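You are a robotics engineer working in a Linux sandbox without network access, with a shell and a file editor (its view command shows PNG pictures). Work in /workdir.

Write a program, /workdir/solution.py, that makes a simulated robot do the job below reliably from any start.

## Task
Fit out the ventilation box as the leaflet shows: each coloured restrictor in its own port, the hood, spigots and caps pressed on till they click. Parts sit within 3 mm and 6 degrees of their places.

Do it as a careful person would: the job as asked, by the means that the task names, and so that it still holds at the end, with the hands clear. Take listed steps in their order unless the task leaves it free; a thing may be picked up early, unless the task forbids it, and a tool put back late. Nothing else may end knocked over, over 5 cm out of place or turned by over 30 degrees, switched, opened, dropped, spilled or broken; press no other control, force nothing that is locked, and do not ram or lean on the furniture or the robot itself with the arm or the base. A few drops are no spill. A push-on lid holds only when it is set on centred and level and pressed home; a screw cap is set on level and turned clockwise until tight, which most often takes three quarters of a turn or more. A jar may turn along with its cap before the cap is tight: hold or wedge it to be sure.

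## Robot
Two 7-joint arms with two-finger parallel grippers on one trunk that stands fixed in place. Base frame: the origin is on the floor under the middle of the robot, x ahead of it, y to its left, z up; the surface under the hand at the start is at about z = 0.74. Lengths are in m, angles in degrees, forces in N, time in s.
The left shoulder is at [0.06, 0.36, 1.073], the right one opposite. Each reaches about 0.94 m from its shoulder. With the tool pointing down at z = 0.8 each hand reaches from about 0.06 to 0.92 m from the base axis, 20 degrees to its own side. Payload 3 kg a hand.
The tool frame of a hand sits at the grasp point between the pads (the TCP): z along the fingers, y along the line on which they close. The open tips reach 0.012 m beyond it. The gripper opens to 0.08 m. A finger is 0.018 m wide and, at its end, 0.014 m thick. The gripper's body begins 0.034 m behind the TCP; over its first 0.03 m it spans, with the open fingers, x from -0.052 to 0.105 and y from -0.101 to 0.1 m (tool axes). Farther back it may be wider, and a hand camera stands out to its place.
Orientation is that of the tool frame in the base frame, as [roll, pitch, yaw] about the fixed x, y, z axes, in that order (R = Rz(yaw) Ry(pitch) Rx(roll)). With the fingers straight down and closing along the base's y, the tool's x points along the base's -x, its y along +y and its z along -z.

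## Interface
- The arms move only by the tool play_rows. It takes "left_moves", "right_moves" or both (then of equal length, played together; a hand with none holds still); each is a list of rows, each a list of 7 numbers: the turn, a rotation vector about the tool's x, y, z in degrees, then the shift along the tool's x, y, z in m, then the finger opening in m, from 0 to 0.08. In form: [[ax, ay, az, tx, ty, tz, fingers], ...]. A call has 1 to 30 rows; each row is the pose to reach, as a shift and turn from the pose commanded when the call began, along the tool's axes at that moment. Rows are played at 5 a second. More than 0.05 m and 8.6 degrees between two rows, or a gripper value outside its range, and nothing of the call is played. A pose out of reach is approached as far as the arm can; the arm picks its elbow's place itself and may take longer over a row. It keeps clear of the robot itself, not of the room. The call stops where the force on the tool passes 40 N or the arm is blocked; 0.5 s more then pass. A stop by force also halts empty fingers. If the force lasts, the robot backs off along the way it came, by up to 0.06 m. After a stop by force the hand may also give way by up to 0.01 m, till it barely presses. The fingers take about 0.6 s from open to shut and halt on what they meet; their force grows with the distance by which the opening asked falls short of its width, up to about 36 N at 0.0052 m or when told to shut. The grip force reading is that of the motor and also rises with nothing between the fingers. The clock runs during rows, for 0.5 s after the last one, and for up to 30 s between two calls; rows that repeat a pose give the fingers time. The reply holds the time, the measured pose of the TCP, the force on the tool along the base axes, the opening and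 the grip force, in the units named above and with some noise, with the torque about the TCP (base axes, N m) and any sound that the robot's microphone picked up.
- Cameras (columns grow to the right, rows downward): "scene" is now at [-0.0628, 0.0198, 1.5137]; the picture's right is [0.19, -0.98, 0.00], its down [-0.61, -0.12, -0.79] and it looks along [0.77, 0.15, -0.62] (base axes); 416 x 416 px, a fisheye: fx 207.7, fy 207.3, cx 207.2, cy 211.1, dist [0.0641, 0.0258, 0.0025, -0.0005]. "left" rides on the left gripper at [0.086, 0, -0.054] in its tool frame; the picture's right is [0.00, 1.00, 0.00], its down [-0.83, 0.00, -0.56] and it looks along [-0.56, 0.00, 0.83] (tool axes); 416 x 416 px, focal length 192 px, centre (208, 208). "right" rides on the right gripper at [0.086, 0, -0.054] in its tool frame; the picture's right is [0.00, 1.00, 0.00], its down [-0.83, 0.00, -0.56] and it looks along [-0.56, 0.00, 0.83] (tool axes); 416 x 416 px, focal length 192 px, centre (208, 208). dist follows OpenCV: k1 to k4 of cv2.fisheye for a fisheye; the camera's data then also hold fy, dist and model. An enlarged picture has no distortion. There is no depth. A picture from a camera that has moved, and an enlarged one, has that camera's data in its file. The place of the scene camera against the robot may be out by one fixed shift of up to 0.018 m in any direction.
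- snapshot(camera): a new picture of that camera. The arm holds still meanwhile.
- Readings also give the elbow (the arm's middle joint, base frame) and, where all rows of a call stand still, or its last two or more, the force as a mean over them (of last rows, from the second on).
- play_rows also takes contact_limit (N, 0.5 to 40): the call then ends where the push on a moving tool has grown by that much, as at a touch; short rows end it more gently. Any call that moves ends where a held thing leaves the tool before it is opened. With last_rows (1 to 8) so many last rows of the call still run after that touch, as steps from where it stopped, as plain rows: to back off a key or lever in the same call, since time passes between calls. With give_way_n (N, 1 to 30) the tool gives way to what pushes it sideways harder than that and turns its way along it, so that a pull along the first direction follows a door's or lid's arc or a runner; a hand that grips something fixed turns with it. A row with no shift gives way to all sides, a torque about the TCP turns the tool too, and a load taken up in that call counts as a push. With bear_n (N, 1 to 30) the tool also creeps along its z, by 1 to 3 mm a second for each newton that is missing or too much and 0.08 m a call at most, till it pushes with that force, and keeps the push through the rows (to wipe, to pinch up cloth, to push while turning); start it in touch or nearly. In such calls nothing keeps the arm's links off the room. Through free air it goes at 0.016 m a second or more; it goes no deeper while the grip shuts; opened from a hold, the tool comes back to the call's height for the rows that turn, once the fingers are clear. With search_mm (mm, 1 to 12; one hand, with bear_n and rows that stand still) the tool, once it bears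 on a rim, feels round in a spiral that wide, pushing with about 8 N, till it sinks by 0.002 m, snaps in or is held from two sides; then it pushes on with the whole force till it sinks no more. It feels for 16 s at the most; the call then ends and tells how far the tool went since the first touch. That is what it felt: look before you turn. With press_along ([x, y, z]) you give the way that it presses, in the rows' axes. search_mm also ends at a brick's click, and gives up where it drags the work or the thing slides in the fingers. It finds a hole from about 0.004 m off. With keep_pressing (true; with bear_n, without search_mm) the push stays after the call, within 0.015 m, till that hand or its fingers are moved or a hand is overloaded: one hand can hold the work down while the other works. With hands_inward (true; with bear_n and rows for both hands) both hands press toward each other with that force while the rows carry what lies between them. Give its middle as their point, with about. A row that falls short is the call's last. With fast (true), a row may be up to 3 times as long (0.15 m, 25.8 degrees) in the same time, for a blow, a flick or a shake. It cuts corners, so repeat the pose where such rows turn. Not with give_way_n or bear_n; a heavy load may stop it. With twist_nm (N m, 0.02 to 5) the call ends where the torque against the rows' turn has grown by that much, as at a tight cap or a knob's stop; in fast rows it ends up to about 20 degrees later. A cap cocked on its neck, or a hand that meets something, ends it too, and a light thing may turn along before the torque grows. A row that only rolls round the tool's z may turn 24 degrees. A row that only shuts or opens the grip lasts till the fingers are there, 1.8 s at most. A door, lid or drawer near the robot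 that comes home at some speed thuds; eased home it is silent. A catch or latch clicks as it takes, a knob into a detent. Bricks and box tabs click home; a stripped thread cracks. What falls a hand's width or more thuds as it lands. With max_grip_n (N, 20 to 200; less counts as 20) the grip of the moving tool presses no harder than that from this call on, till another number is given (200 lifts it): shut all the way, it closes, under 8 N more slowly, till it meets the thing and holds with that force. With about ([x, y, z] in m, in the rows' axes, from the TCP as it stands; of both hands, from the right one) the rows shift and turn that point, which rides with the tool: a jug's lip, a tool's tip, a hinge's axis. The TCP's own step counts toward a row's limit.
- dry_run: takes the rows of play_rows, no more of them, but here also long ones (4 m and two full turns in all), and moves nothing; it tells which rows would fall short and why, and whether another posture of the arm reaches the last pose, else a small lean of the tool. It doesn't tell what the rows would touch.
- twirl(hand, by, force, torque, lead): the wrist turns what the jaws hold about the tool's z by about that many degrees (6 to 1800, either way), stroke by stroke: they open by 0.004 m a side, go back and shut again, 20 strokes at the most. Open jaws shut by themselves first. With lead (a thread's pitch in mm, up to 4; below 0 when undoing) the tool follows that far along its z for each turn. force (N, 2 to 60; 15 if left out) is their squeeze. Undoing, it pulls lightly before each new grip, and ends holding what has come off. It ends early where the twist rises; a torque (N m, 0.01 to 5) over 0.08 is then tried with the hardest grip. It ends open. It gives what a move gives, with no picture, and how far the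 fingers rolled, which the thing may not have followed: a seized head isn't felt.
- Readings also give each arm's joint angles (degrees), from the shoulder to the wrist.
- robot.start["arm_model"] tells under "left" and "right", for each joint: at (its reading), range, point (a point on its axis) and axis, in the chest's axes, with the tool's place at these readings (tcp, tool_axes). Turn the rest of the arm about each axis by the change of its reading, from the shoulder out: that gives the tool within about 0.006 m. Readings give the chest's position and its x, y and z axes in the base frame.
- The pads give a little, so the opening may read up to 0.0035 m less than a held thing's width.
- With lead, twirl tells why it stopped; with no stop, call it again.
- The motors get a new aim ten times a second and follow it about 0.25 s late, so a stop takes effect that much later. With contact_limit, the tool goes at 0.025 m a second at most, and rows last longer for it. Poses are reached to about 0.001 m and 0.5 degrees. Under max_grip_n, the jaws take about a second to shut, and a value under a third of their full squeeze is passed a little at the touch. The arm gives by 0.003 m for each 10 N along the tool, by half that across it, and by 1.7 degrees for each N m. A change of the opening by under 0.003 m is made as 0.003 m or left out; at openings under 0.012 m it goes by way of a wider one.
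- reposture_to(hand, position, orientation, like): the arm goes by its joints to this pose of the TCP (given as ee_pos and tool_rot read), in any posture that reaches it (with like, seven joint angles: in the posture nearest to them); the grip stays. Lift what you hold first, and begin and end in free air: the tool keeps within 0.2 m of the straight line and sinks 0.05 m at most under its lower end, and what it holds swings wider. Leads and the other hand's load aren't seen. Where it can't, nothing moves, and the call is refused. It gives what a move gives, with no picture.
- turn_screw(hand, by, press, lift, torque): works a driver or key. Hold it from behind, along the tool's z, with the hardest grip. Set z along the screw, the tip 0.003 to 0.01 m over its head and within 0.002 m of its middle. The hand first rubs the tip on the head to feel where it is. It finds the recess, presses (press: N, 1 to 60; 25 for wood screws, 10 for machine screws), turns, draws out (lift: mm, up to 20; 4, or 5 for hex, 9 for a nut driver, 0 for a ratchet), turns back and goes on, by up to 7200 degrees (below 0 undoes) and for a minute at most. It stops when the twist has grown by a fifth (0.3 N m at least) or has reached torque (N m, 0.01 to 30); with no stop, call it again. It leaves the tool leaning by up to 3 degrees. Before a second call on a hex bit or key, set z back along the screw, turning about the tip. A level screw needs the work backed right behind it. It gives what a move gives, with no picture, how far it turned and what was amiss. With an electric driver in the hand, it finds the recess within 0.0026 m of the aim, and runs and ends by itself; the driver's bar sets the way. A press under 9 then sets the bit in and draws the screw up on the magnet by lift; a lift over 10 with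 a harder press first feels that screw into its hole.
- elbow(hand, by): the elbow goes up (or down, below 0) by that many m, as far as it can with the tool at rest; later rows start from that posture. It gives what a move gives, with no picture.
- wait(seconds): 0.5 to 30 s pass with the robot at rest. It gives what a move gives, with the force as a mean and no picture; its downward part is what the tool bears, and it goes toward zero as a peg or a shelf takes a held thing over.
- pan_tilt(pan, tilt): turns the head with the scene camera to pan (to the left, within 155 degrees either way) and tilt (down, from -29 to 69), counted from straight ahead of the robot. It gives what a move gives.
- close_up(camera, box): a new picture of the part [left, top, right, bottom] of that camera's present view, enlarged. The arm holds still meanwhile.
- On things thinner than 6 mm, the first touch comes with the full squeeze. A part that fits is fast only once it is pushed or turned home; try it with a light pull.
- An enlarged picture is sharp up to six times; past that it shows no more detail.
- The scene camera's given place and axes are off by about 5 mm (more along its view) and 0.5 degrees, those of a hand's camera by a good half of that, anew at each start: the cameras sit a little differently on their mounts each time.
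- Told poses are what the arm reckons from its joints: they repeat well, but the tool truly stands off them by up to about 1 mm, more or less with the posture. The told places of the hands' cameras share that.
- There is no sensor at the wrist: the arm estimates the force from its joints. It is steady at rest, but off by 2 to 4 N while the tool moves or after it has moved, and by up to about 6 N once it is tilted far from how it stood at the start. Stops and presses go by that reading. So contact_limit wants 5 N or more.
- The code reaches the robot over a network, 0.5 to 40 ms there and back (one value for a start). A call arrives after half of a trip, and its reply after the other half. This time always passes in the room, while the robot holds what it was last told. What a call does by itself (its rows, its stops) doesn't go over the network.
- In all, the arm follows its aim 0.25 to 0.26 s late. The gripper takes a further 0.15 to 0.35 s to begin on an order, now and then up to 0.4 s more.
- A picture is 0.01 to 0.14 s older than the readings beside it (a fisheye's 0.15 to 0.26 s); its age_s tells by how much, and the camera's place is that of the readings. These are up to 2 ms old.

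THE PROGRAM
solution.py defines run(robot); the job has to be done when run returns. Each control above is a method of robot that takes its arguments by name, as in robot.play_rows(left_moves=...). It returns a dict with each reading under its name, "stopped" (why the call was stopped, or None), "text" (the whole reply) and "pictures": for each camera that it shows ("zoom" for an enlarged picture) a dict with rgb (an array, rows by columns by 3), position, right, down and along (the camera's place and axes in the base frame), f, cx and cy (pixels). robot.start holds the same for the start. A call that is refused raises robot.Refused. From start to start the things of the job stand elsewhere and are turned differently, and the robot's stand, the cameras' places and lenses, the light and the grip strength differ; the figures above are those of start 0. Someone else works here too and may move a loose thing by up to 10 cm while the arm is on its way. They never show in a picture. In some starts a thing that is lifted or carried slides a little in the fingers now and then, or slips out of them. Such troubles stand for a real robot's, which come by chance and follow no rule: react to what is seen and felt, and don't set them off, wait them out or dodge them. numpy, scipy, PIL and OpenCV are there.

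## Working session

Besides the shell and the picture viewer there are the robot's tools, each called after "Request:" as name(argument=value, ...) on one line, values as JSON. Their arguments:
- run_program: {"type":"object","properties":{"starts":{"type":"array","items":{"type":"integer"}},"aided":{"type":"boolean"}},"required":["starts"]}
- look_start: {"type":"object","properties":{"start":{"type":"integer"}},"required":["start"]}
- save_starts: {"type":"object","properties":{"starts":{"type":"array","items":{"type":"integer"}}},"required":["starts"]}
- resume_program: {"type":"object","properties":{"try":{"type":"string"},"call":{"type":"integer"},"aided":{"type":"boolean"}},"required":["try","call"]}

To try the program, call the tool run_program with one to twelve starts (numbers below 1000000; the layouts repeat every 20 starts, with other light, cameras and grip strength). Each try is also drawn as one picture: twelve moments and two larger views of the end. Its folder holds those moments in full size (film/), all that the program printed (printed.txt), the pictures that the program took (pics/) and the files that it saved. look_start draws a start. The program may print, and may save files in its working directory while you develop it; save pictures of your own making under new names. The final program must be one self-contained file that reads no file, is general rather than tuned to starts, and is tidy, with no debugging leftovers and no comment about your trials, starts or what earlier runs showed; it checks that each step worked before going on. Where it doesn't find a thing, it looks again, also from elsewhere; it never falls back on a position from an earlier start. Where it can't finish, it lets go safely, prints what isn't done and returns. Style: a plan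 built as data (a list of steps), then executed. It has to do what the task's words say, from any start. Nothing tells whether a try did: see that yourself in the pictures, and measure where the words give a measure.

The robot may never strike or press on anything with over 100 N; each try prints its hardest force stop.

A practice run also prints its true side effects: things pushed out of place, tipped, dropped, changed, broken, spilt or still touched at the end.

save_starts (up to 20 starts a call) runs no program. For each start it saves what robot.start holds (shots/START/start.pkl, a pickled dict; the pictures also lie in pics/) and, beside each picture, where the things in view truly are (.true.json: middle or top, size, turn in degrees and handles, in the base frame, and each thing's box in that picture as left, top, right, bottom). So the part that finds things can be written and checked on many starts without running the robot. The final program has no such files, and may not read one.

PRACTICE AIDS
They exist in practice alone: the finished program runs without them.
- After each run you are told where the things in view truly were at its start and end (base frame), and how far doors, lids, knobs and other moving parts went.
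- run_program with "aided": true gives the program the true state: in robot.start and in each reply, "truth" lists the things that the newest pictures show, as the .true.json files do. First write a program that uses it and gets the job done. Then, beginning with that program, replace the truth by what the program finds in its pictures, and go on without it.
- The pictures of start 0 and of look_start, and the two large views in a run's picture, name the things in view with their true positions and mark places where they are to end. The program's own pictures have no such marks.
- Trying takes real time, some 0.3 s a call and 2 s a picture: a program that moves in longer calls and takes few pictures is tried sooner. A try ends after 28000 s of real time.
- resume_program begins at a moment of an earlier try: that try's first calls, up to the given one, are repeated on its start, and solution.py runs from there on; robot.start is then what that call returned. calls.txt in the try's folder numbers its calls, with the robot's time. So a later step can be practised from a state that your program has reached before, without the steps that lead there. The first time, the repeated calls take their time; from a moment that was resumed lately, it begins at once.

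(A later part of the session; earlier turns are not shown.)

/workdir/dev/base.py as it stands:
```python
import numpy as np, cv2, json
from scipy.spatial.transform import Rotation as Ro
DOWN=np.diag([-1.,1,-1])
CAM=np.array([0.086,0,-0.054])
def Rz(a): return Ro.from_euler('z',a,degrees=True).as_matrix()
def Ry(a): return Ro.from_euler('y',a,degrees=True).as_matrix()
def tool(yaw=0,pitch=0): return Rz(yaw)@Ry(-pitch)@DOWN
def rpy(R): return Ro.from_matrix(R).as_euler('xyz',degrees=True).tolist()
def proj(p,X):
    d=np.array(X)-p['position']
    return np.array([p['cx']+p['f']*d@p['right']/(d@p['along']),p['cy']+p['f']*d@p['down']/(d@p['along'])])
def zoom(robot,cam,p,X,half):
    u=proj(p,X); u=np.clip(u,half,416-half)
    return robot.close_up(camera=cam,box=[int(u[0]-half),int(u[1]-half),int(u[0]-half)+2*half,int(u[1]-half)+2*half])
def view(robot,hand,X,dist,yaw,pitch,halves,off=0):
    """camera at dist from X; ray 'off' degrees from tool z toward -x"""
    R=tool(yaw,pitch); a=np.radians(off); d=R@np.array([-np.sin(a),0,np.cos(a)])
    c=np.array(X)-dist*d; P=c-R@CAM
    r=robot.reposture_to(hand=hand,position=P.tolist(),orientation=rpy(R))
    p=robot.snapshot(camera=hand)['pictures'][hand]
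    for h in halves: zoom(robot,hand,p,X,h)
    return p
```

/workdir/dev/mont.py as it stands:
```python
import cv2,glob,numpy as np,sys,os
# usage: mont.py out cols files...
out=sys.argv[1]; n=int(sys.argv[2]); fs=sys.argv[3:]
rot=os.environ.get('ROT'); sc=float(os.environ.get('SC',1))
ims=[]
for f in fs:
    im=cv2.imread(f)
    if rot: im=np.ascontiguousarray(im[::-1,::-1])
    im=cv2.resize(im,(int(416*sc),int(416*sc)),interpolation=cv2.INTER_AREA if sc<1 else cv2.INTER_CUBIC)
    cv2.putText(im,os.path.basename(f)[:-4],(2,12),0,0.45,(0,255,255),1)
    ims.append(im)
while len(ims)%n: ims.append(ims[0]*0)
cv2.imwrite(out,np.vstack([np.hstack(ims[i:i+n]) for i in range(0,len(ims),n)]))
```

View /tmp/a.png

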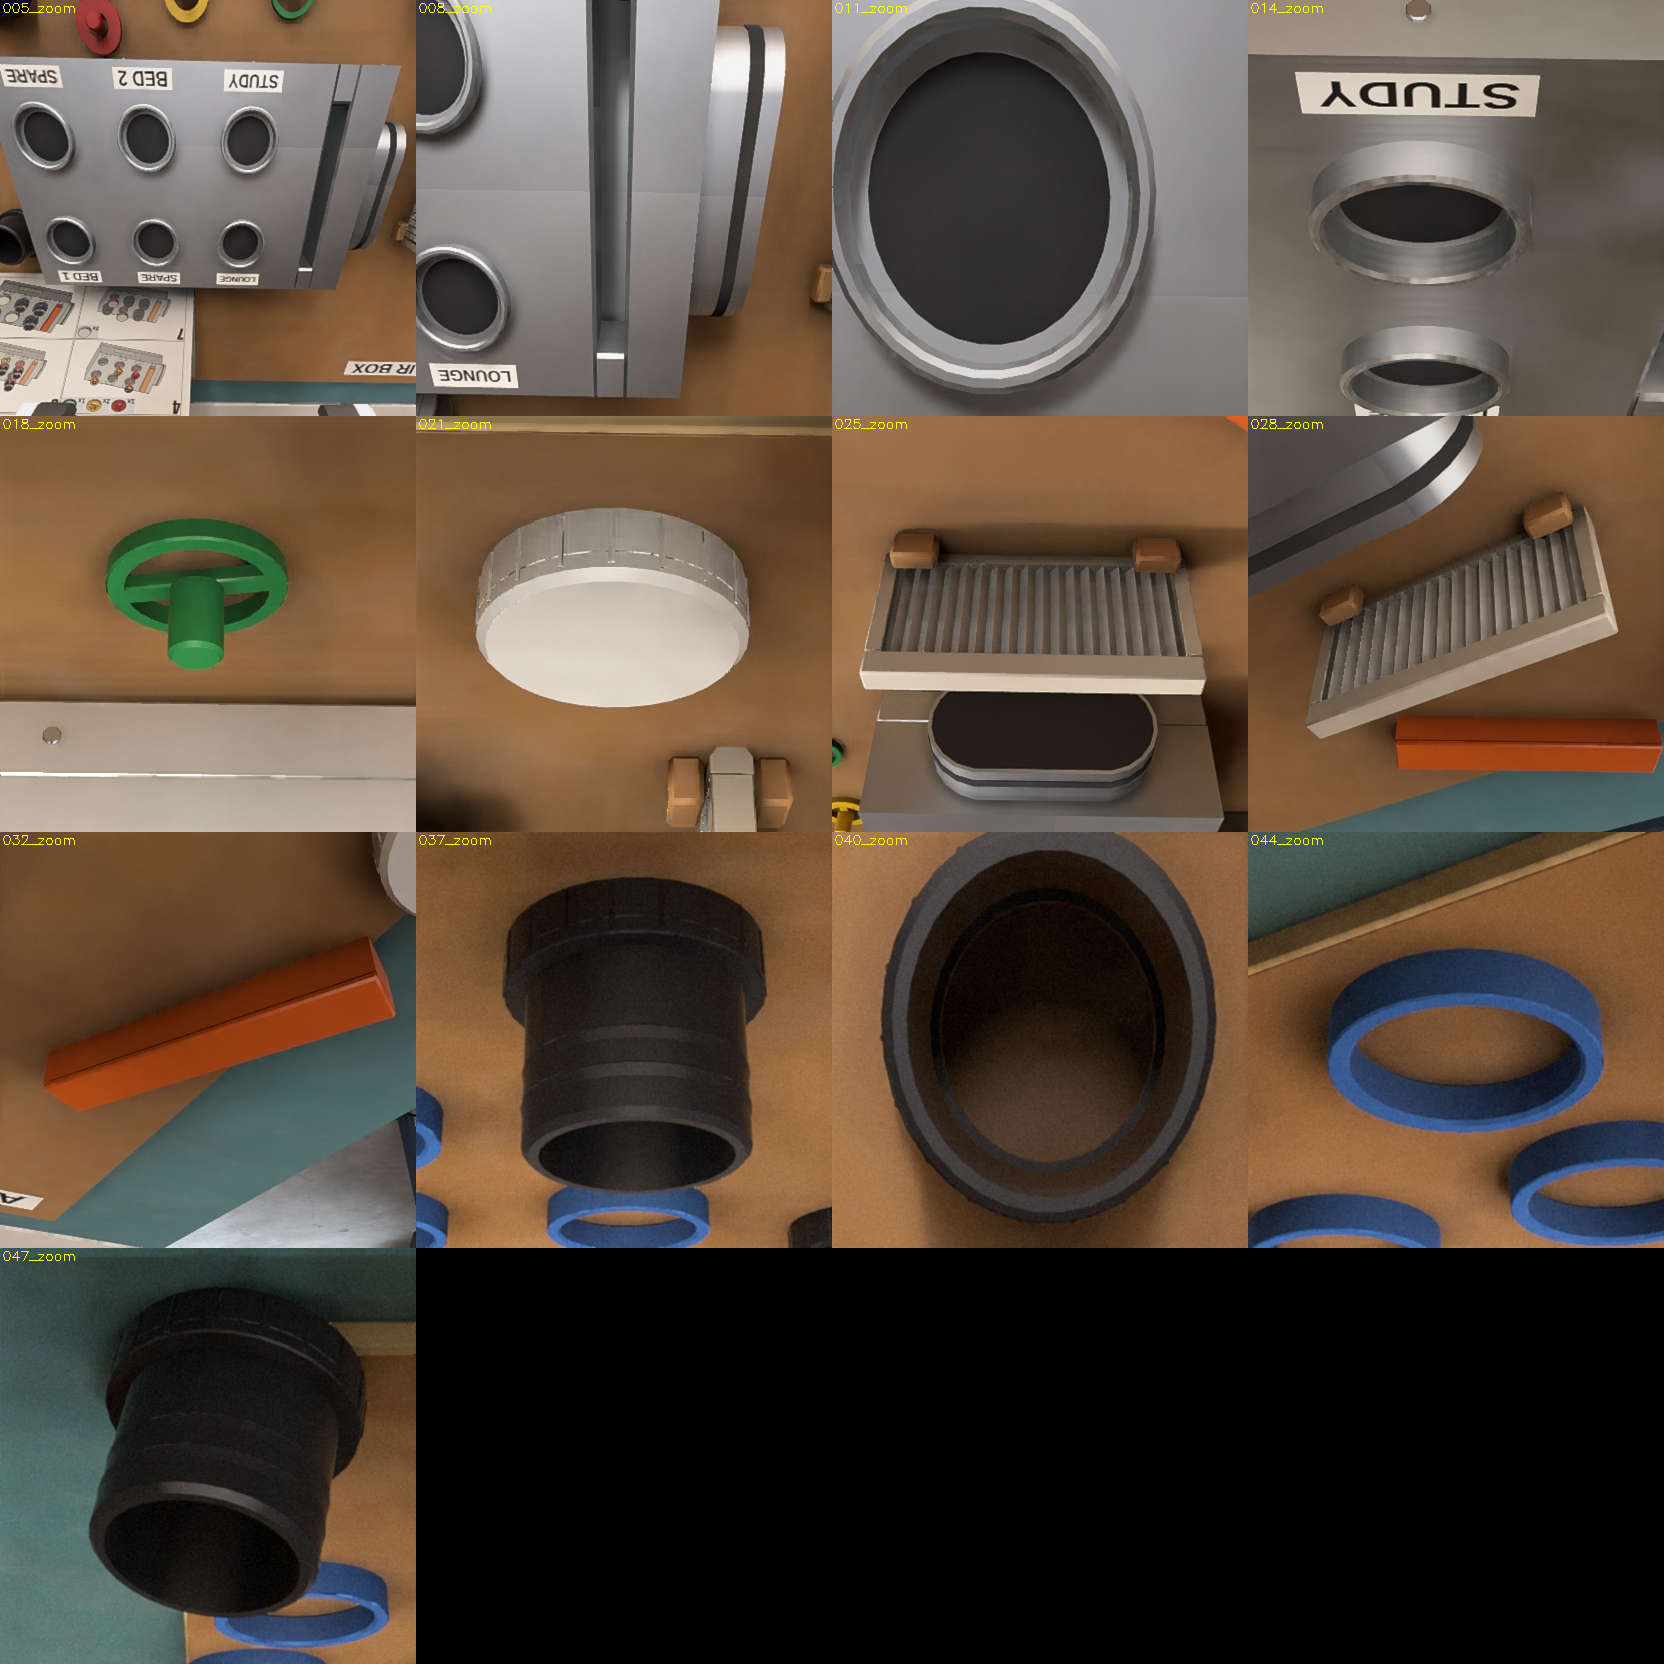

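```bash
cd /workdir; cat > dev/util.py <<'E'
import numpy as np, cv2, json, glob
def load(f):
    p=json.load(open(f[:-4]+'.json'))
    for k in ('position','right','down','along'): p[k]=np.array(p[k])
    p['rgb']=np.ascontiguousarray(cv2.imread(f)[...,::-1]); return p
def proj(p,X):
    d=np.asarray(X)-p['position']
    z=d@p['along']
    return np.stack([p['cx']+p['f']*(d@p['right'])/z,p['cy']+p['f']*(d@p['down'])/z],-1)
def ray(p,u,v): return p['along']+p['right']*(u-p['cx'])/p['f']+p['down']*(v-p['cy'])/p['f']
def hit(p,u,v,z):
    d=ray(p,u,v); return p['position']+d*(z-p['position'][2])/d[2]
def ortho(p,c,yaw,w,h,res,grid=0.01):
    a=np.radians(yaw); ex=np.array([np.cos(a),np.sin(a),0]); ey=np.array([-np.sin(a),np.cos(a),0])
    xs=np.arange(-w/2,w/2,res); ys=np.arange(h/2,-h/2,-res)
    X=np.array(c)+xs[None,:,None]*ex+ys[:,None,None]*ey
    u=(proj(p,X)-0.5).astype('f4')
    im=cv2.remap(p['rgb'],u[...,0],u[...,1],cv2.INTER_CUBIC)
    if grid:
        for g in np.arange(-50,51)*grid:
            i=int(round((g+w/2)/res)); j=int(round((h/2-g)/res))
            col=(255,0,0) if abs(round(g/grid))%5==0 else (0,255,255)
            if 0<=i<len(xs): im[::4,i]=col
            if 0<=j<len(ys): im[j,::4]=col
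    return im
def show(im,f='/tmp/a.png'): cv2.imwrite(f,np.ascontiguousarray(im[...,::-1]))
E
python - <<'E'
import sys; sys.path.insert(0,'dev')
from util import *
d='runs/007_start0/pics/'
p=load(d+'005_zoom.png')
a=ortho(p,[0.712,0.119,0.829],-91,0.38,0.22,0.00025)
p=load(d+'008_zoom.png')
b=ortho(p,[0.712,0.119,0.829],-91,0.38,0.22,0.00025)
show(np.vstack([a,b]))
E
```

```text
(no output)
```

View /tmp/a.png

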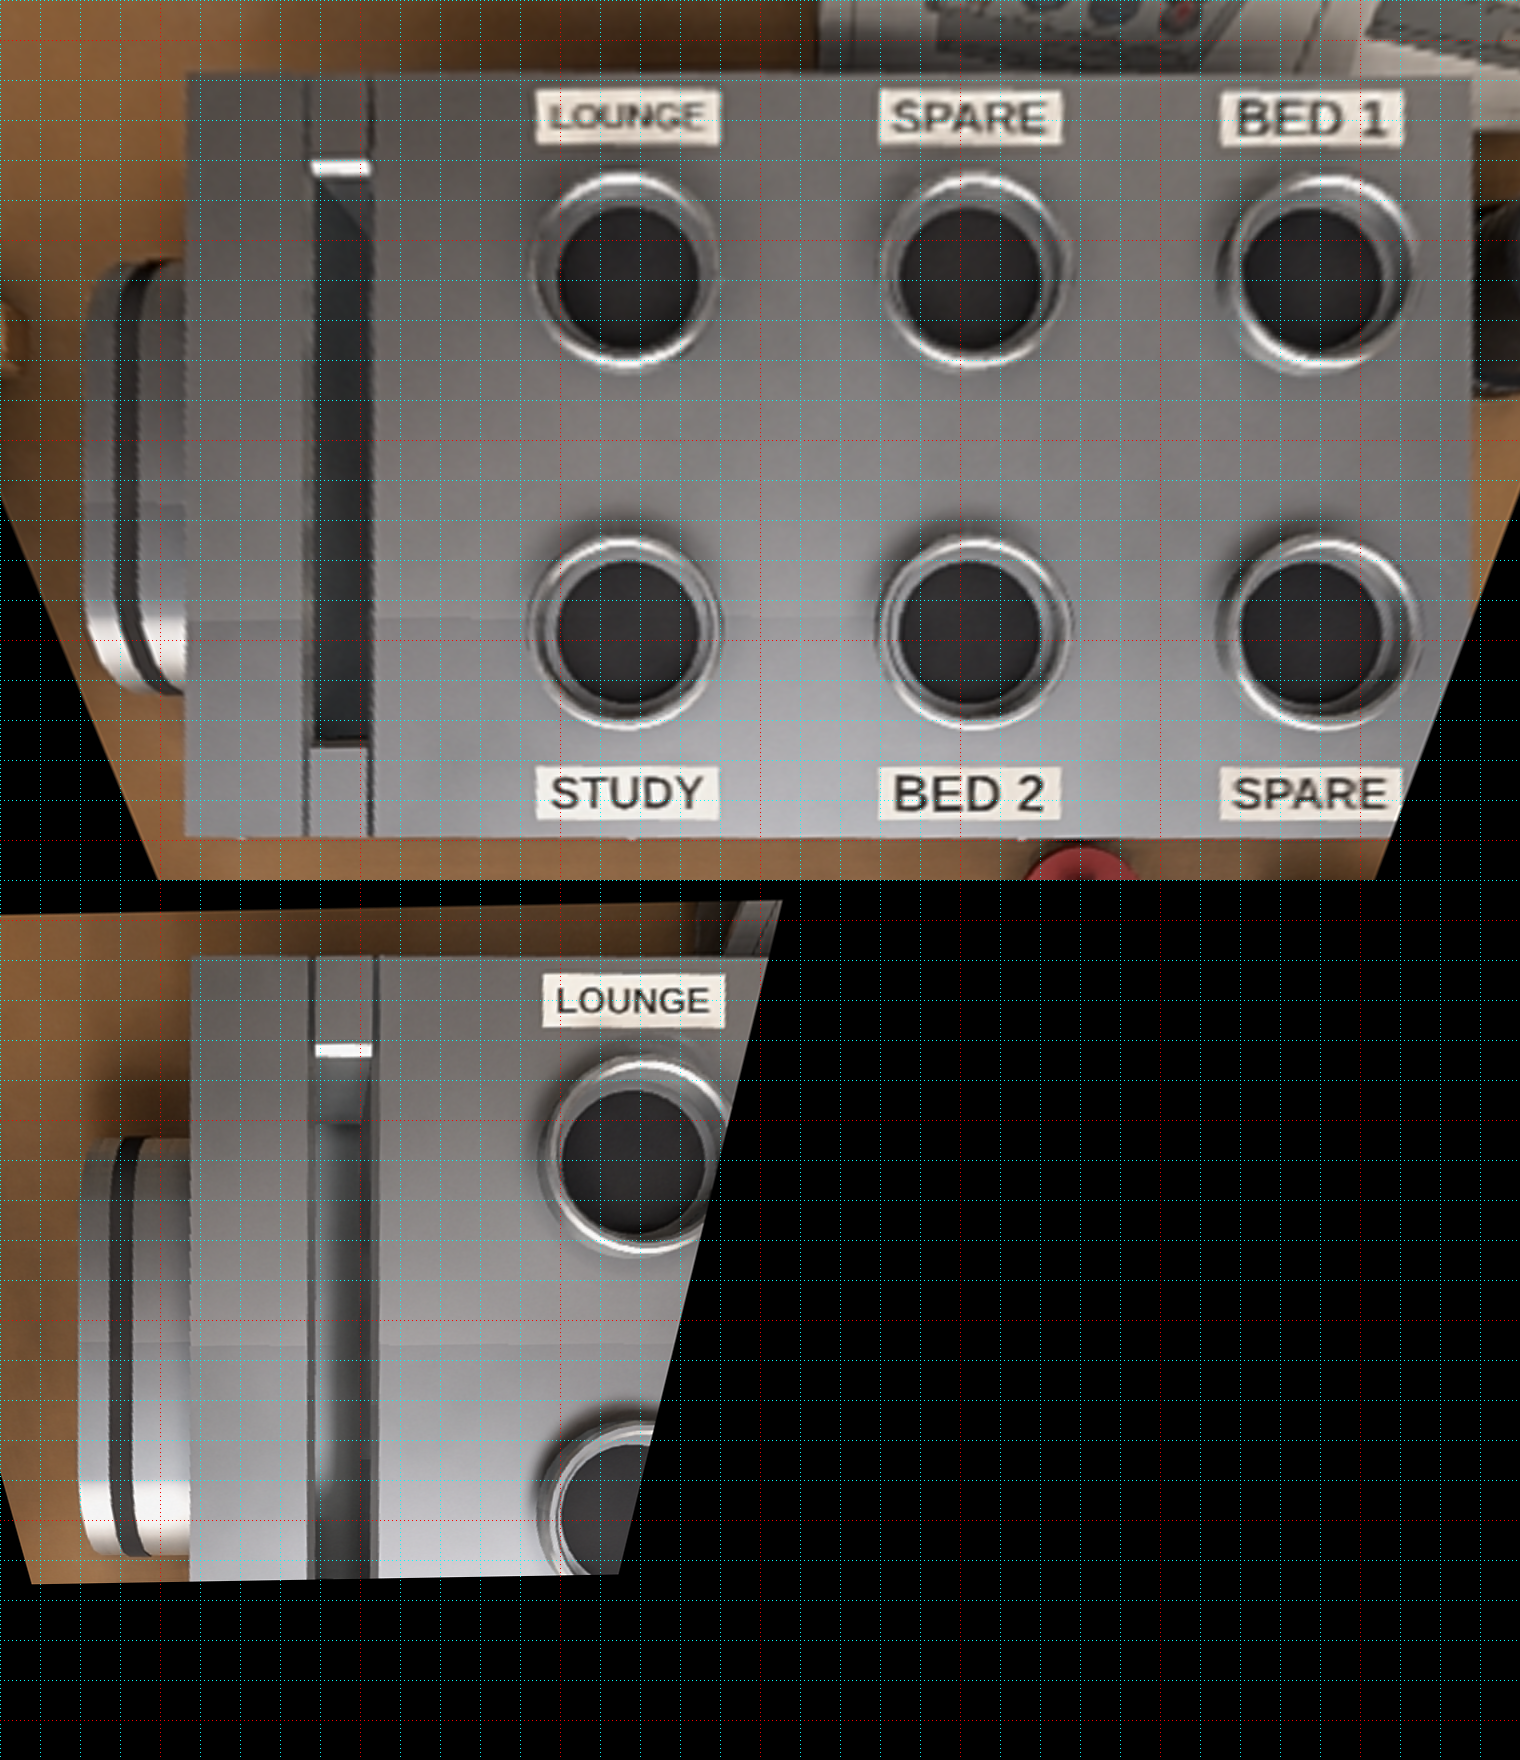

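```bash
cd /workdir; cat dev/base.py > solution.py; cat >> solution.py <<'E'
def run(robot):
    r=robot.reposture_to(hand='left',position=[0.35,0.55,1.1],orientation=[180,0,180])
    for P in ([0.66,-0.16,0.93],[0.66,-0.3,1.1]):
        r=robot.reposture_to(hand='right',position=P,orientation=[180,25,180])
        p=robot.snapshot(camera='right')['pictures']['right']
        if P[2]<1:
            for y in (-0.04,-0.15,-0.27):
                zoom(robot,'right',p,[0.80,y,0.79],42)
            for y in (-0.04,-0.15,-0.27):
                zoom(robot,'right',p,[0.83,y,0.85],42)
E
```

```text
(no output)
```

Request:
run_program(starts=[11], aided=true)

```text
start 11: the program ran to its end; ended at 5 s after 11 calls; force stops 0; side effects: none; picture: runs/008_start11/film.png
truly, at the start (base frame, m): air distribution housing middle [0.656, 0.209, 0.793], turned -5.0 degrees; pleated filter middle [0.589, 0.363, 0.785], turned -93.0 degrees; green flow restrictor middle [0.497, 0.453, 0.76], turned 83.0 degrees; yellow flow restrictor middle [0.408, 0.008, 0.76], turned 14.0 degrees; red flow restrictor middle [0.437, 0.251, 0.76], turned -93.0 degrees; yellow flow restrictor middle [0.436, 0.071, 0.76], turned -159.0 degrees; blue duct seal middle [0.508, -0.204, 0.754], turned -93.0 degrees; blue duct seal middle [0.504, -0.289, 0.754], turned -93.0 degrees; blue duct seal middle [0.625, -0.185, 0.754], turned -81.0 degrees; blue duct seal middle [0.581, -0.279, 0.754], turned -90.0 degrees; orange filter hood middle [0.654, 0.513, 0.759], turned 72.0 degrees; black duct spigot middle [0.388, -0.074, 0.774], turned -119.0 degrees; black duct spigot middle [0.418, -0.199, 0.774], turned -93.0 degrees; black duct spigot middle [0.385, -0.339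, 0.771], turned 138.0 degrees; black duct spigot middle [0.486, -0.113, 0.774], turned 132.0 degrees; white blanking cap middle [0.422, 0.353, 0.757], turned -160.0 degrees
truly, at the end (base frame, m): air distribution housing middle [0.656, 0.209, 0.793], turned -5.0 degrees; pleated filter middle [0.589, 0.363, 0.785], turned -93.0 degrees; green flow restrictor middle [0.497, 0.453, 0.76], turned 83.0 degrees; yellow flow restrictor middle [0.408, 0.008, 0.76], turned 14.0 degrees; red flow restrictor middle [0.437, 0.251, 0.76], turned -93.0 degrees; yellow flow restrictor middle [0.436, 0.071, 0.76], turned -159.0 degrees; blue duct seal middle [0.508, -0.204, 0.754], turned -93.0 degrees; blue duct seal middle [0.504, -0.289, 0.754], turned -93.0 degrees; blue duct seal middle [0.625, -0.185, 0.754], turned -81.0 degrees; blue duct seal middle [0.581, -0.279, 0.754], turned -90.0 degrees; orange filter hood middle [0.654, 0.513, 0.759], turned 72.0 degrees; black duct spigot middle [0.388, -0.074, 0.774], turned -119.0 degrees; black duct spigot middle [0.418, -0.199, 0.774], turned -93.0 degrees; black duct spigot middle [0.385, -0.339, 0.771], turned 138.0 degrees; black duct spigot middle [0.486, -0.113, 0.774], turned 132.0 degrees; white blanking cap middle [0.422, 0.353, 0.757], turned -160.0 degrees
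```

```bash
cd /workdir; d=$(ls -d runs/*_start11 | tail -1); cat $d/printed.txt; ROT=1 python dev/mont.py /tmp/a.png 4 $d/pics/*zoom.png $(ls $d/pics/*right.png | tail -2)
```

```text
(no output)
```

View /tmp/a.png

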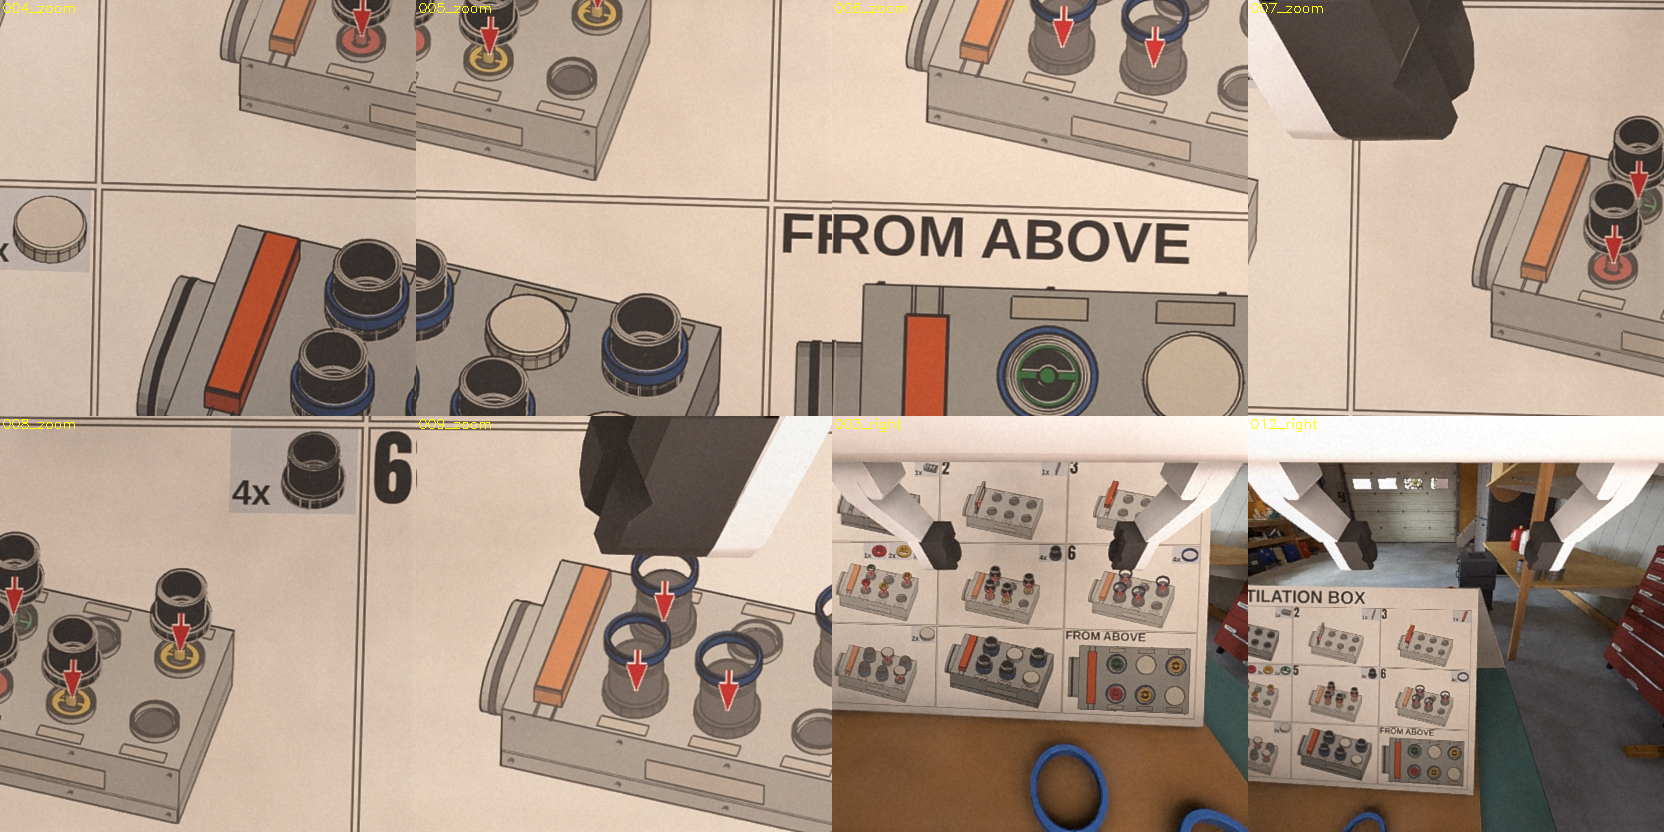

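```bash
cd /workdir; cat >> dev/base.py <<'E'
class Arm:
    def __init__(s,robot,hand):
        s.robot=robot; s.hand=hand; s.r=robot.start; s.g=0.08
    @property
    def p(s): return np.array(s.r[s.hand+'_ee_pos'])
    @property
    def R(s): return Ro.from_euler('xyz',s.r[s.hand+'_tool_rot'],degrees=True).as_matrix()
    def log(s,tag):
        r=s.r; h=s.hand
        extra=[l for l in r['text'].split('\n') if not l.startswith(('clock','left_','right_','chest','head'))]
        print(f"{tag:12s} t={r['clock']} p={r[h+'_ee_pos']} rot={r[h+'_tool_rot']} F={r[h+'_ft_force']} w={r[h+'_grip_width']} g={r[h+'_grasp_force']} st={r['stopped']} {extra}")
    def rows(s,rows,tag='',**k):
        s.r=s.robot.play_rows(**{s.hand+'_moves':rows},**k)
        if tag: s.log(tag)
    def go(s,P,R=None,step=0.04,tag='',g=None,**k):
        if g is not None: s.g=g
        R0=s.R; R=R0 if R is None else R
        d=R0.T@(np.array(P)-s.p); w=Ro.from_matrix(R0.T@R).as_rotvec(degrees=True)
        n=int(max(1,np.ceil(np.linalg.norm(d)/step),np.ceil(np.linalg.norm(w)/8)))
        s.rows([list(w*i/n)+list(d*i/n)+[s.g] for i in range(1,n+1)],tag,**k)
    def fine(s,P,R,tag=''):
        s.go(P,R); s.go(P,R,tag=tag)
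    def grip(s,g,tag='',**k):
        s.g=g; s.rows([[0]*6+[g]]*2,tag,**k)
    def pic(s,box=None):
        r=s.robot.close_up(camera=s.hand,box=box) if box else s.robot.snapshot(camera=s.hand)
        return r
E
cat dev/base.py > solution.py; cat >> solution.py <<'E'
def run(robot):
    L=Arm(robot,'left'); Rr=Arm(robot,'right')
    Rr.go([0.4,-0.5,1.1])
    L.rows([[0]*6+[0.08]])
    H=np.array([0.712,0.119,0]); Y=-91.0
    def hp(x,y,z): return H+Rz(Y)@[x,y,z]
    def tr(n):
        r=L.robot.snapshot(camera='left')
        print('   truth',[(t['name'][:9],t['centre'],t['yaw'],t['tilt']) for t in r['truth'] if n in t['name'] or 'hous' in t['name']])
    a=L; R=tool(-1)
    # filter
    a.fine([0.710,0.369,0.88],R,'above'); a.grip(0.035)
    a.go([0.710,0.369,0.817],R,0.015,'down',contact_limit=8)
    a.grip(0,'shut'); a.pic([80,150,336,406])
    a.go([0.710,0.369,0.93],R,0.02,'lift'); tr('pleat')
    a.fine(hp(-0.105,0,0.905),R,'hover'); tr('pleat')
    a.go(hp(-0.105,0,0.843),R,0.005,'insert',contact_limit=8); tr('pleat')
    a.grip(0.03,'open'); tr('pleat')
    a.go(hp(-0.105,0,0.93),R); tr('pleat')
    # hood
    R2=tool(-31)
    a.go([0.734,0.501,0.93],R2,g=0.05); a.fine([0.734,0.501,0.82],R2)
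    a.go([0.734,0.501,0.767],R2,0.015,'down',contact_limit=8)
    a.grip(0,'shut'); a.pic([80,150,336,406])
    a.go([0.734,0.501,0.93],R2,0.02,'lift'); tr('hood')
    a.go(hp(-0.105,0,0.93),R);a.fine(hp(-0.105,0,0.875),R,'hover'); tr('hood')
    a.go(hp(-0.105,0,0.843),R,0.003,'insert',contact_limit=8); tr('hood')
    a.rows([[0]*6+[0]]*10,'bear',bear_n=30); tr('hood')
    a.grip(0.045,'open')
    a.go(hp(-0.105,0,0.93),R); tr('hood')
    # green
    a.go([0.559,0.193,0.93],R,g=0.035); R3=tool(180-89-180)
    a.fine([0.559,0.193,0.82],R)
    a.go([0.559,0.193,0.7725],R,0.015,'down',contact_limit=8)
    a.grip(0,'shut'); a.pic([130,215,286,371])
    a.go([0.559,0.193,0.93],R,0.02,'lift'); tr('green')
    a.go(hp(-0.035,0.045,0.93),R);a.fine(hp(-0.035,0.045,0.875),R,'hover'); tr('green')
    a.go(hp(-0.035,0.045,0.848),R,0.003,'insert',contact_limit=8); tr('green')
    a.grip(0.022,'open')
    a.go(hp(-0.035,0.045,0.93),R); tr('green')
    L.go([0.4,0.5,1.1],g=0.08)
    # spigot
    a=Rr; L=Rr; a.rows([[0]*6+[0.08]])
    a.go([0.563,-0.199,0.95],R); a.fine([0.563,-0.199,0.85],R)
    a.go([0.563,-0.199,0.790],R,0.015,'down',contact_limit=8)
    a.grip(0,'shut'); a.pic([80,130,336,386])
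    a.go([0.563,-0.199,0.95],R,0.02,'lift'); 
    a.go(hp(-0.035,0.045,0.95),R);a.fine(hp(-0.035,0.045,0.90),R,'hover'); tr('spig')
    a.go(hp(-0.035,0.045,0.865),R,0.003,'insert',contact_limit=8); tr('spig')
    a.rows([[0]*6+[0]]*10,'bear',bear_n=30); tr('spig')
    a.grip(0.07,'open')
    a.go(hp(-0.035,0.045,0.95),R); tr('spig')
    # seal
    a.go([0.653,-0.2,0.95],R,g=0.075); R4=tool(44); a.fine([0.653,-0.2,0.85],R4)
    a.go([0.653,-0.2,0.7635],R4,0.015,'down',contact_limit=8)
    a.grip(0,'shut'); a.pic([80,150,336,406])
    a.go([0.653,-0.2,0.95],R4,0.02,'lift'); tr('seal')
    a.go(hp(-0.035,0.045,0.95),R4);a.fine(hp(-0.035,0.045,0.905),R4,'hover'); tr('seal')
    a.go(hp(-0.035,0.045,0.855),R4,0.003,'insert',contact_limit=8); tr('seal')
    a.grip(0.07,'open')
    a.go(hp(-0.035,0.045,0.95),R4); tr('seal')
    Rr.go([0.4,-0.5,1.1],R,g=0.08)
    # cap
    a=L=Arm(robot,'left'); a.r=Rr.r
    a.go([0.556,0.337,0.95],R); a.fine([0.556,0.337,0.85],R)
    a.go([0.556,0.337,0.765],R,0.015,'down',contact_limit=8)
    a.grip(0,'shut'); a.pic([80,150,336,406])
    a.go([0.556,0.337,0.95],R,0.02,'lift'); 
    a.go(hp(0.135,-0.045,0.95),R);a.fine(hp(0.135,-0.045,0.875),R,'hover'); tr('cap')
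    a.go(hp(0.135,-0.045,0.843),R,0.003,'insert',contact_limit=8); tr('cap')
    a.rows([[0]*6+[0]]*10,'bear',bear_n=30); tr('cap')
    a.grip(0.07,'open')
    a.go(hp(0.135,-0.045,0.95),R); tr('cap')
E
```

```text
(no output)
```

Request:
run_program(starts=[0], aided=true)

```text
start 0: the program crashed; ended at 84 s after 69 calls; force stops 0; side effects: ab spigot1 is still touched; picture: runs/009_start0/film.png
truly, at the start (base frame, m): air distribution housing middle [0.712, 0.119, 0.793], turned -91.0 degrees; pleated filter middle [0.71, 0.369, 0.785], turned -91.0 degrees; green flow restrictor middle [0.559, 0.193, 0.76], turned 100.0 degrees; yellow flow restrictor middle [0.512, 0.032, 0.76], turned 12.0 degrees; red flow restrictor middle [0.583, 0.022, 0.76], turned -1.0 degrees; yellow flow restrictor middle [0.561, 0.101, 0.76], turned -91.0 degrees; blue duct seal middle [0.653, -0.2, 0.754], turned -91.0 degrees; blue duct seal middle [0.652, -0.285, 0.754], turned -91.0 degrees; blue duct seal middle [0.743, -0.201, 0.754], turned -91.0 degrees; blue duct seal middle [0.746, -0.297, 0.754], turned -101.0 degrees; orange filter hood middle [0.734, 0.501, 0.759], turned -121.0 degrees; black duct spigot middle [0.55, -0.059, 0.774], turned 158.0 degrees; black duct spigot middle [0.563, -0.199, 0.774], turned -91.0 degrees; black duct spigot middle [0.505, -0.312, 0.772], turned 130.0 degrees; black duct spigot middle [0.772, -0.109, 0.774], turned -63.0 degrees; white blanking cap middle [0.556, 0.337, 0.757], turned -100.0 degrees
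truly, at the end (base frame, m): air distribution housing middle [0.712, 0.119, 0.793], turned -91.0 degrees; green flow restrictor middle [0.756, 0.154, 0.84], turned 100.0 degrees; yellow flow restrictor middle [0.512, 0.032, 0.76], turned 12.0 degrees; red flow restrictor middle [0.583, 0.022, 0.76], turned -1.0 degrees; yellow flow restrictor middle [0.561, 0.101, 0.76], turned -91.0 degrees; blue duct seal middle [0.652, -0.285, 0.754], turned -91.0 degrees; blue duct seal middle [0.743, -0.201, 0.754], turned -91.0 degrees; blue duct seal middle [0.746, -0.297, 0.754], turned -101.0 degrees; orange filter hood middle [0.715, 0.224, 0.839], turned -91.0 degrees; black duct spigot middle [0.55, -0.059, 0.774], turned 158.0 degrees; black duct spigot middle [0.724, 0.092, 0.935], turned -91.0 degrees; black duct spigot middle [0.505, -0.312, 0.772], turned 130.0 degrees; black duct spigot middle [0.772, -0.11, 0.774], turned -63.0 degrees; white blanking cap middle [0.556, 0.337, 0.757], turned -100.0 degrees; white blanking cap middle [0.608, 0.523, 0.757], turned -119.0 degrees; brown kitting board middle [0.767, 0.104, 0.752], turned -91.0 degrees
2, 0.119, 0.793], -91.0, 0), ('green flo', [0.757, 0.153, 0.848], 100.0, 0)]
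open         t=61.4 p=[0.7575, 0.1535, 0.861] rot=[180.0, -0.1, 179.0] F=[1.0, 1.7, 0.5] w=0.0216 g=0.1 st=None ["left joints allow a turn about the tool's z of: [250.0, -120.0]"]
   truth [('air distr', [0.712, 0.119, 0.793], -91.0, 0), ('green flo', [0.756, 0.154, 0.84], 100.0, 0)]
down         t=75.4 p=[0.5627, -0.1991, 0.7892] rot=[-179.9, 0.0, 179.1] F=[0.5, -1.0, -1.0] w=0.0799 g=0.1 st=None ["right joints allow a turn about the tool's z of: [140.0, -270.0]"]
shut         t=77.2 p=[0.5626, -0.1991, 0.7893] rot=[-179.9, 0.0, 179.1] F=[0.6, -0.9, -0.8] w=0.0479 g=35.9 st=None ["right joints allow a turn about the tool's z of: [140.0, -270.0]"]
lift         t=79.6 p=[0.563, -0.2002, 0.9505] rot=[-179.9, -0.1, 179.1] F=[0.5, 0.0, -1.5] w=0.0479 g=35.9 st=None ["right joints allow a turn about the tool's z of: [100.0, -230.0]"]
hover        t=83.9 p=[0.7239, 0.0917, 0.9503] rot=[179.9, 0.1, 179.0] F=[1.1, -0.5, -0.5] w=0.0479 g=36.1 st=None ['right hand out of reach, approached as far as the arm can: row 1 (row 1: the arm is stretched; short by 0.028 m and 0.0 degrees)', "right joints allow a turn about the tool's z of: [80.0, -250.0]"]
   truth [('air distr', [0.712, 0.119, 0.793], -91.0, 0), ('black duc', [0.55, -0.059, 0.774], 158.0, 0), ('black duc', [0.724, 0.092, 0.935], -91.0, 0), ('black duc', [0.505, -0.312, 0.772], 130.0, 16), ('black duc', [0.772, -0.11, 0.774], -63.0, 0)]
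Traceback (most recent call last):
  File "solution.py", line 98, in run
    a.go(hp(-0.035,0.045,0.865),R,0.003,'insert',contact_limit=8); tr('spig')
    ~~~~^^^^^^^^^^^^^^^^^^^^^^^^^^^^^^^^^^^^^^^^^^^^^^^^^^^^^^^^^
  File "solution.py", line 42, in go
    s.rows([list(w*i/n)+list(d*i/n)+[s.g] for i in range(1,n+1)],tag,**k)
    ~~~~~~^^^^^^^^^^^^^^^^^^^^^^^^^^^^^^^^^^^^^^^^^^^^^^^^^^^^^^^^^^^^^^^
  File "solution.py", line 35, in rows
    s.r=s.robot.play_rows(**{s.hand+'_moves':rows},**k)
        ~~~~~~~~~~~~~~~~~^^^^^^^^^^^^^^^^^^^^^^^^^^^^^^
Refused: the rows must be a list of 1 to 30 entries
```

```bash
cd /workdir; d=$(ls -d runs/*_start0 | tail -1); sed -e "s/('air distr', \[0.712, 0.119, 0.793\], -91.0, 0)/H/; s/rot=\[[^]]*\]//" $d/printed.txt | cut -c1-330; python dev/mont.py /tmp/a.png 3 $d/pics/*zoom.png
```

```text
above        t=6.1 p=[0.71, 0.369, 0.8808]  F=[1.2, 1.3, 0.0] w=0.0799 g=0.0 st=None ["left joints allow a turn about the tool's z of: [240.0, -150.0]"]
down         t=10.9 p=[0.7101, 0.3687, 0.8166]  F=[-0.2, 1.4, 0.9] w=0.0346 g=0.0 st=None ["left joints allow a turn about the tool's z of: [240.0, -150.0]"]
shut         t=12.3 p=[0.7101, 0.3684, 0.8167]  F=[-0.9, 0.9, 0.7] w=0.0115 g=35.5 st=None ["left joints allow a turn about the tool's z of: [240.0, -150.0]"]
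lift         t=14.0 p=[0.7096, 0.3681, 0.931]  F=[0.7, -0.4, -0.2] w=0.0115 g=36.3 st=None ["left joints allow a turn about the tool's z of: [240.0, -150.0]"]
   truth [H, ('pleated f', [0.71, 0.368, 0.899], -91.0, 1)]
hover        t=16.1 p=[0.7129, 0.224, 0.9046]  F=[0.1, -0.3, -1.1] w=0.0115 g=36.0 st=None ["left joints allow a turn about the tool's z of: [250.0, -140.0]"]
   truth [H, ('pleated f', [0.713, 0.224, 0.873], -91.0, 1)]
insert       t=19.3 p=[0.7139, 0.2255, 0.8433]  F=[-0.8, 4.7, 2.0] w=0.0115 g=36.4 st=None ["left joints allow a turn about the tool's z of: [250.0, -130.0]"]
   truth [H, ('pleated f', [0.714, 0.226, 0.811], -91.0, 1)]
open         t=20.5 p=[0.7142, 0.2235, 0.8431]  F=[0.8, 0.0, -0.1] w=0.0302 g=0.1 st=None ["left joints allow a turn about the tool's z of: [250.0, -130.0]"]
   truth [H, ('pleated f', [0.714, 0.226, 0.809], -91.0, 1)]
   truth [H, ('pleated f', [0.714, 0.226, 0.809], -91.0, 0)]
down         t=28.2 p=[0.7341, 0.5016, 0.7668]  F=[-0.7, 0.2, 0.1] w=0.0504 g=0.2 st=None ["left joints allow a turn about the tool's z of: [190.0, -190.0]"]
shut         t=30.1 p=[0.7341, 0.5016, 0.7667]  F=[-0.6, 0.1, 0.1] w=0.0256 g=35.9 st=None ["left joints allow a turn about the tool's z of: [190.0, -190.0]"]
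lift         t=32.4 p=[0.7331, 0.5002, 0.9299]  F=[0.6, -0.2, -0.3] w=0.0256 g=36.1 st=None ["left joints allow a turn about the tool's z of: [190.0, -190.0]"]
   truth [H, ('orange fi', [0.733, 0.5, 0.923], -121.0, 0)]
hover        t=36.1 p=[0.7136, 0.2244, 0.875]  F=[0.7, 0.4, 0.1] w=0.0256 g=36.2 st=None ["left joints allow a turn about the tool's z of: [250.0, -130.0]"]
   truth [H, ('orange fi', [0.713, 0.224, 0.868], -90.0, 0)]
insert       t=39.1 p=[0.7145, 0.2242, 0.8481]  F=[0.6, -0.4, 0.3] w=0.0256 g=36.2 st=stopped in row 11 (left hand): the force on the tool changed by as much as was asked; the commanded pose now lies on the row's line, as far along as the tool got ["left joints allow a turn about the tool's z of: [250.0, -140.0]", "stopped in ro
   truth [H, ('orange fi', [0.714, 0.224, 0.841], -91.0, 0)]
bear         t=41.7 p=[0.7155, 0.2241, 0.8462]  F=[-9.0, 3.9, 29.8] w=0.0256 g=35.9 st=None ["left joints allow a turn about the tool's z of: [250.0, -140.0]"]
   truth [H, ('orange fi', [0.715, 0.224, 0.839], -91.0, 0)]
open         t=44.4 p=[0.7162, 0.2241, 0.8462]  F=[0.7, 1.3, 1.1] w=0.0454 g=0.1 st=None ["left joints allow a turn about the tool's z of: [250.0, -130.0]"]
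   truth [H, ('orange fi', [0.715, 0.224, 0.839], -91.0, 0)]
down         t=51.2 p=[0.559, 0.1926, 0.7727]  F=[0.2, 1.7, 0.4] w=0.0353 g=0.1 st=None ["left joints allow a turn about the tool's z of: [270.0, -140.0]"]
shut         t=52.5 p=[0.5591, 0.1926, 0.7727]  F=[0.3, 1.6, 0.6] w=0.0108 g=36.2 st=None ["left joints allow a turn about the tool's z of: [270.0, -140.0]"]
lift         t=54.7 p=[0.5586, 0.1934, 0.9301]  F=[0.0, 0.8, -0.7] w=0.0108 g=35.8 st=None ["left joints allow a turn about the tool's z of: [230.0, -100.0]"]
   truth [H, ('green flo', [0.558, 0.193, 0.918], 100.0, 0)]
hover        t=58.1 p=[0.757, 0.1532, 0.8747]  F=[0.7, 0.1, 0.3] w=0.0108 g=35.7 st=None ["left joints allow a turn about the tool's z of: [250.0, -120.0]"]
   truth [H, ('green flo', [0.757, 0.153, 0.862], 100.0, 0)]
insert       t=60.1 p=[0.7574, 0.1535, 0.8609]  F=[0.7, 1.9, 0.7] w=0.0108 g=36.2 st=stopped in row 7 (left hand): the force on the tool changed by as much as was asked; the commanded pose now lies on the row's line, as far along as the tool got ["left joints allow a turn about the tool's z of: [250.0, -120.0]", "stopped in row 
   truth [H, ('green flo', [0.757, 0.153, 0.848], 100.0, 0)]
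open         t=61.4 p=[0.7575, 0.1535, 0.861]  F=[1.0, 1.7, 0.5] w=0.0216 g=0.1 st=None ["left joints allow a turn about the tool's z of: [250.0, -120.0]"]
   truth [H, ('green flo', [0.756, 0.154, 0.84], 100.0, 0)]
down         t=75.4 p=[0.5627, -0.1991, 0.7892]  F=[0.5, -1.0, -1.0] w=0.0799 g=0.1 st=None ["right joints allow a turn about the tool's z of: [140.0, -270.0]"]
shut         t=77.2 p=[0.5626, -0.1991, 0.7893]  F=[0.6, -0.9, -0.8] w=0.0479 g=35.9 st=None ["right joints allow a turn about the tool's z of: [140.0, -270.0]"]
lift         t=79.6 p=[0.563, -0.2002, 0.9505]  F=[0.5, 0.0, -1.5] w=0.0479 g=35.9 st=None ["right joints allow a turn about the tool's z of: [100.0, -230.0]"]
hover        t=83.9 p=[0.7239, 0.0917, 0.9503]  F=[1.1, -0.5, -0.5] w=0.0479 g=36.1 st=None ['right hand out of reach, approached as far as the arm can: row 1 (row 1: the arm is stretched; short by 0.028 m and 0.0 degrees)', "right joints allow a turn about the tool's z of: [80.0, -250.0]"]
   truth [H, ('black duc', [0.55, -0.059, 0.774], 158.0, 0), ('black duc', [0.724, 0.092, 0.935], -91.0, 0), ('black duc', [0.505, -0.312, 0.772], 130.0, 16), ('black duc', [0.772, -0.11, 0.774], -63.0, 0)]
Traceback (most recent call last):
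  File "solution.py", line 98, in run
    a.go(hp(-0.035,0.045,0.865),R,0.003,'insert',contact_limit=8); tr('spig')
    ~~~~^^^^^^^^^^^^^^^^^^^^^^^^^^^^^^^^^^^^^^^^^^^^^^^^^^^^^^^^^
  File "solution.py", line 42, in go
    s.rows([list(w*i/n)+list(d*i/n)+[s.g] for i in range(1,n+1)],tag,**k)
    ~~~~~~^^^^^^^^^^^^^^^^^^^^^^^^^^^^^^^^^^^^^^^^^^^^^^^^^^^^^^^^^^^^^^^
  File "solution.py", line 35, in rows
    s.r=s.robot.play_rows(**{s.hand+'_moves':rows},**k)
        ~~~~~~~~~~~~~~~~~^^^^^^^^^^^^^^^^^^^^^^^^^^^^^^
Refused: the rows must be a list of 1 to 30 entries
```

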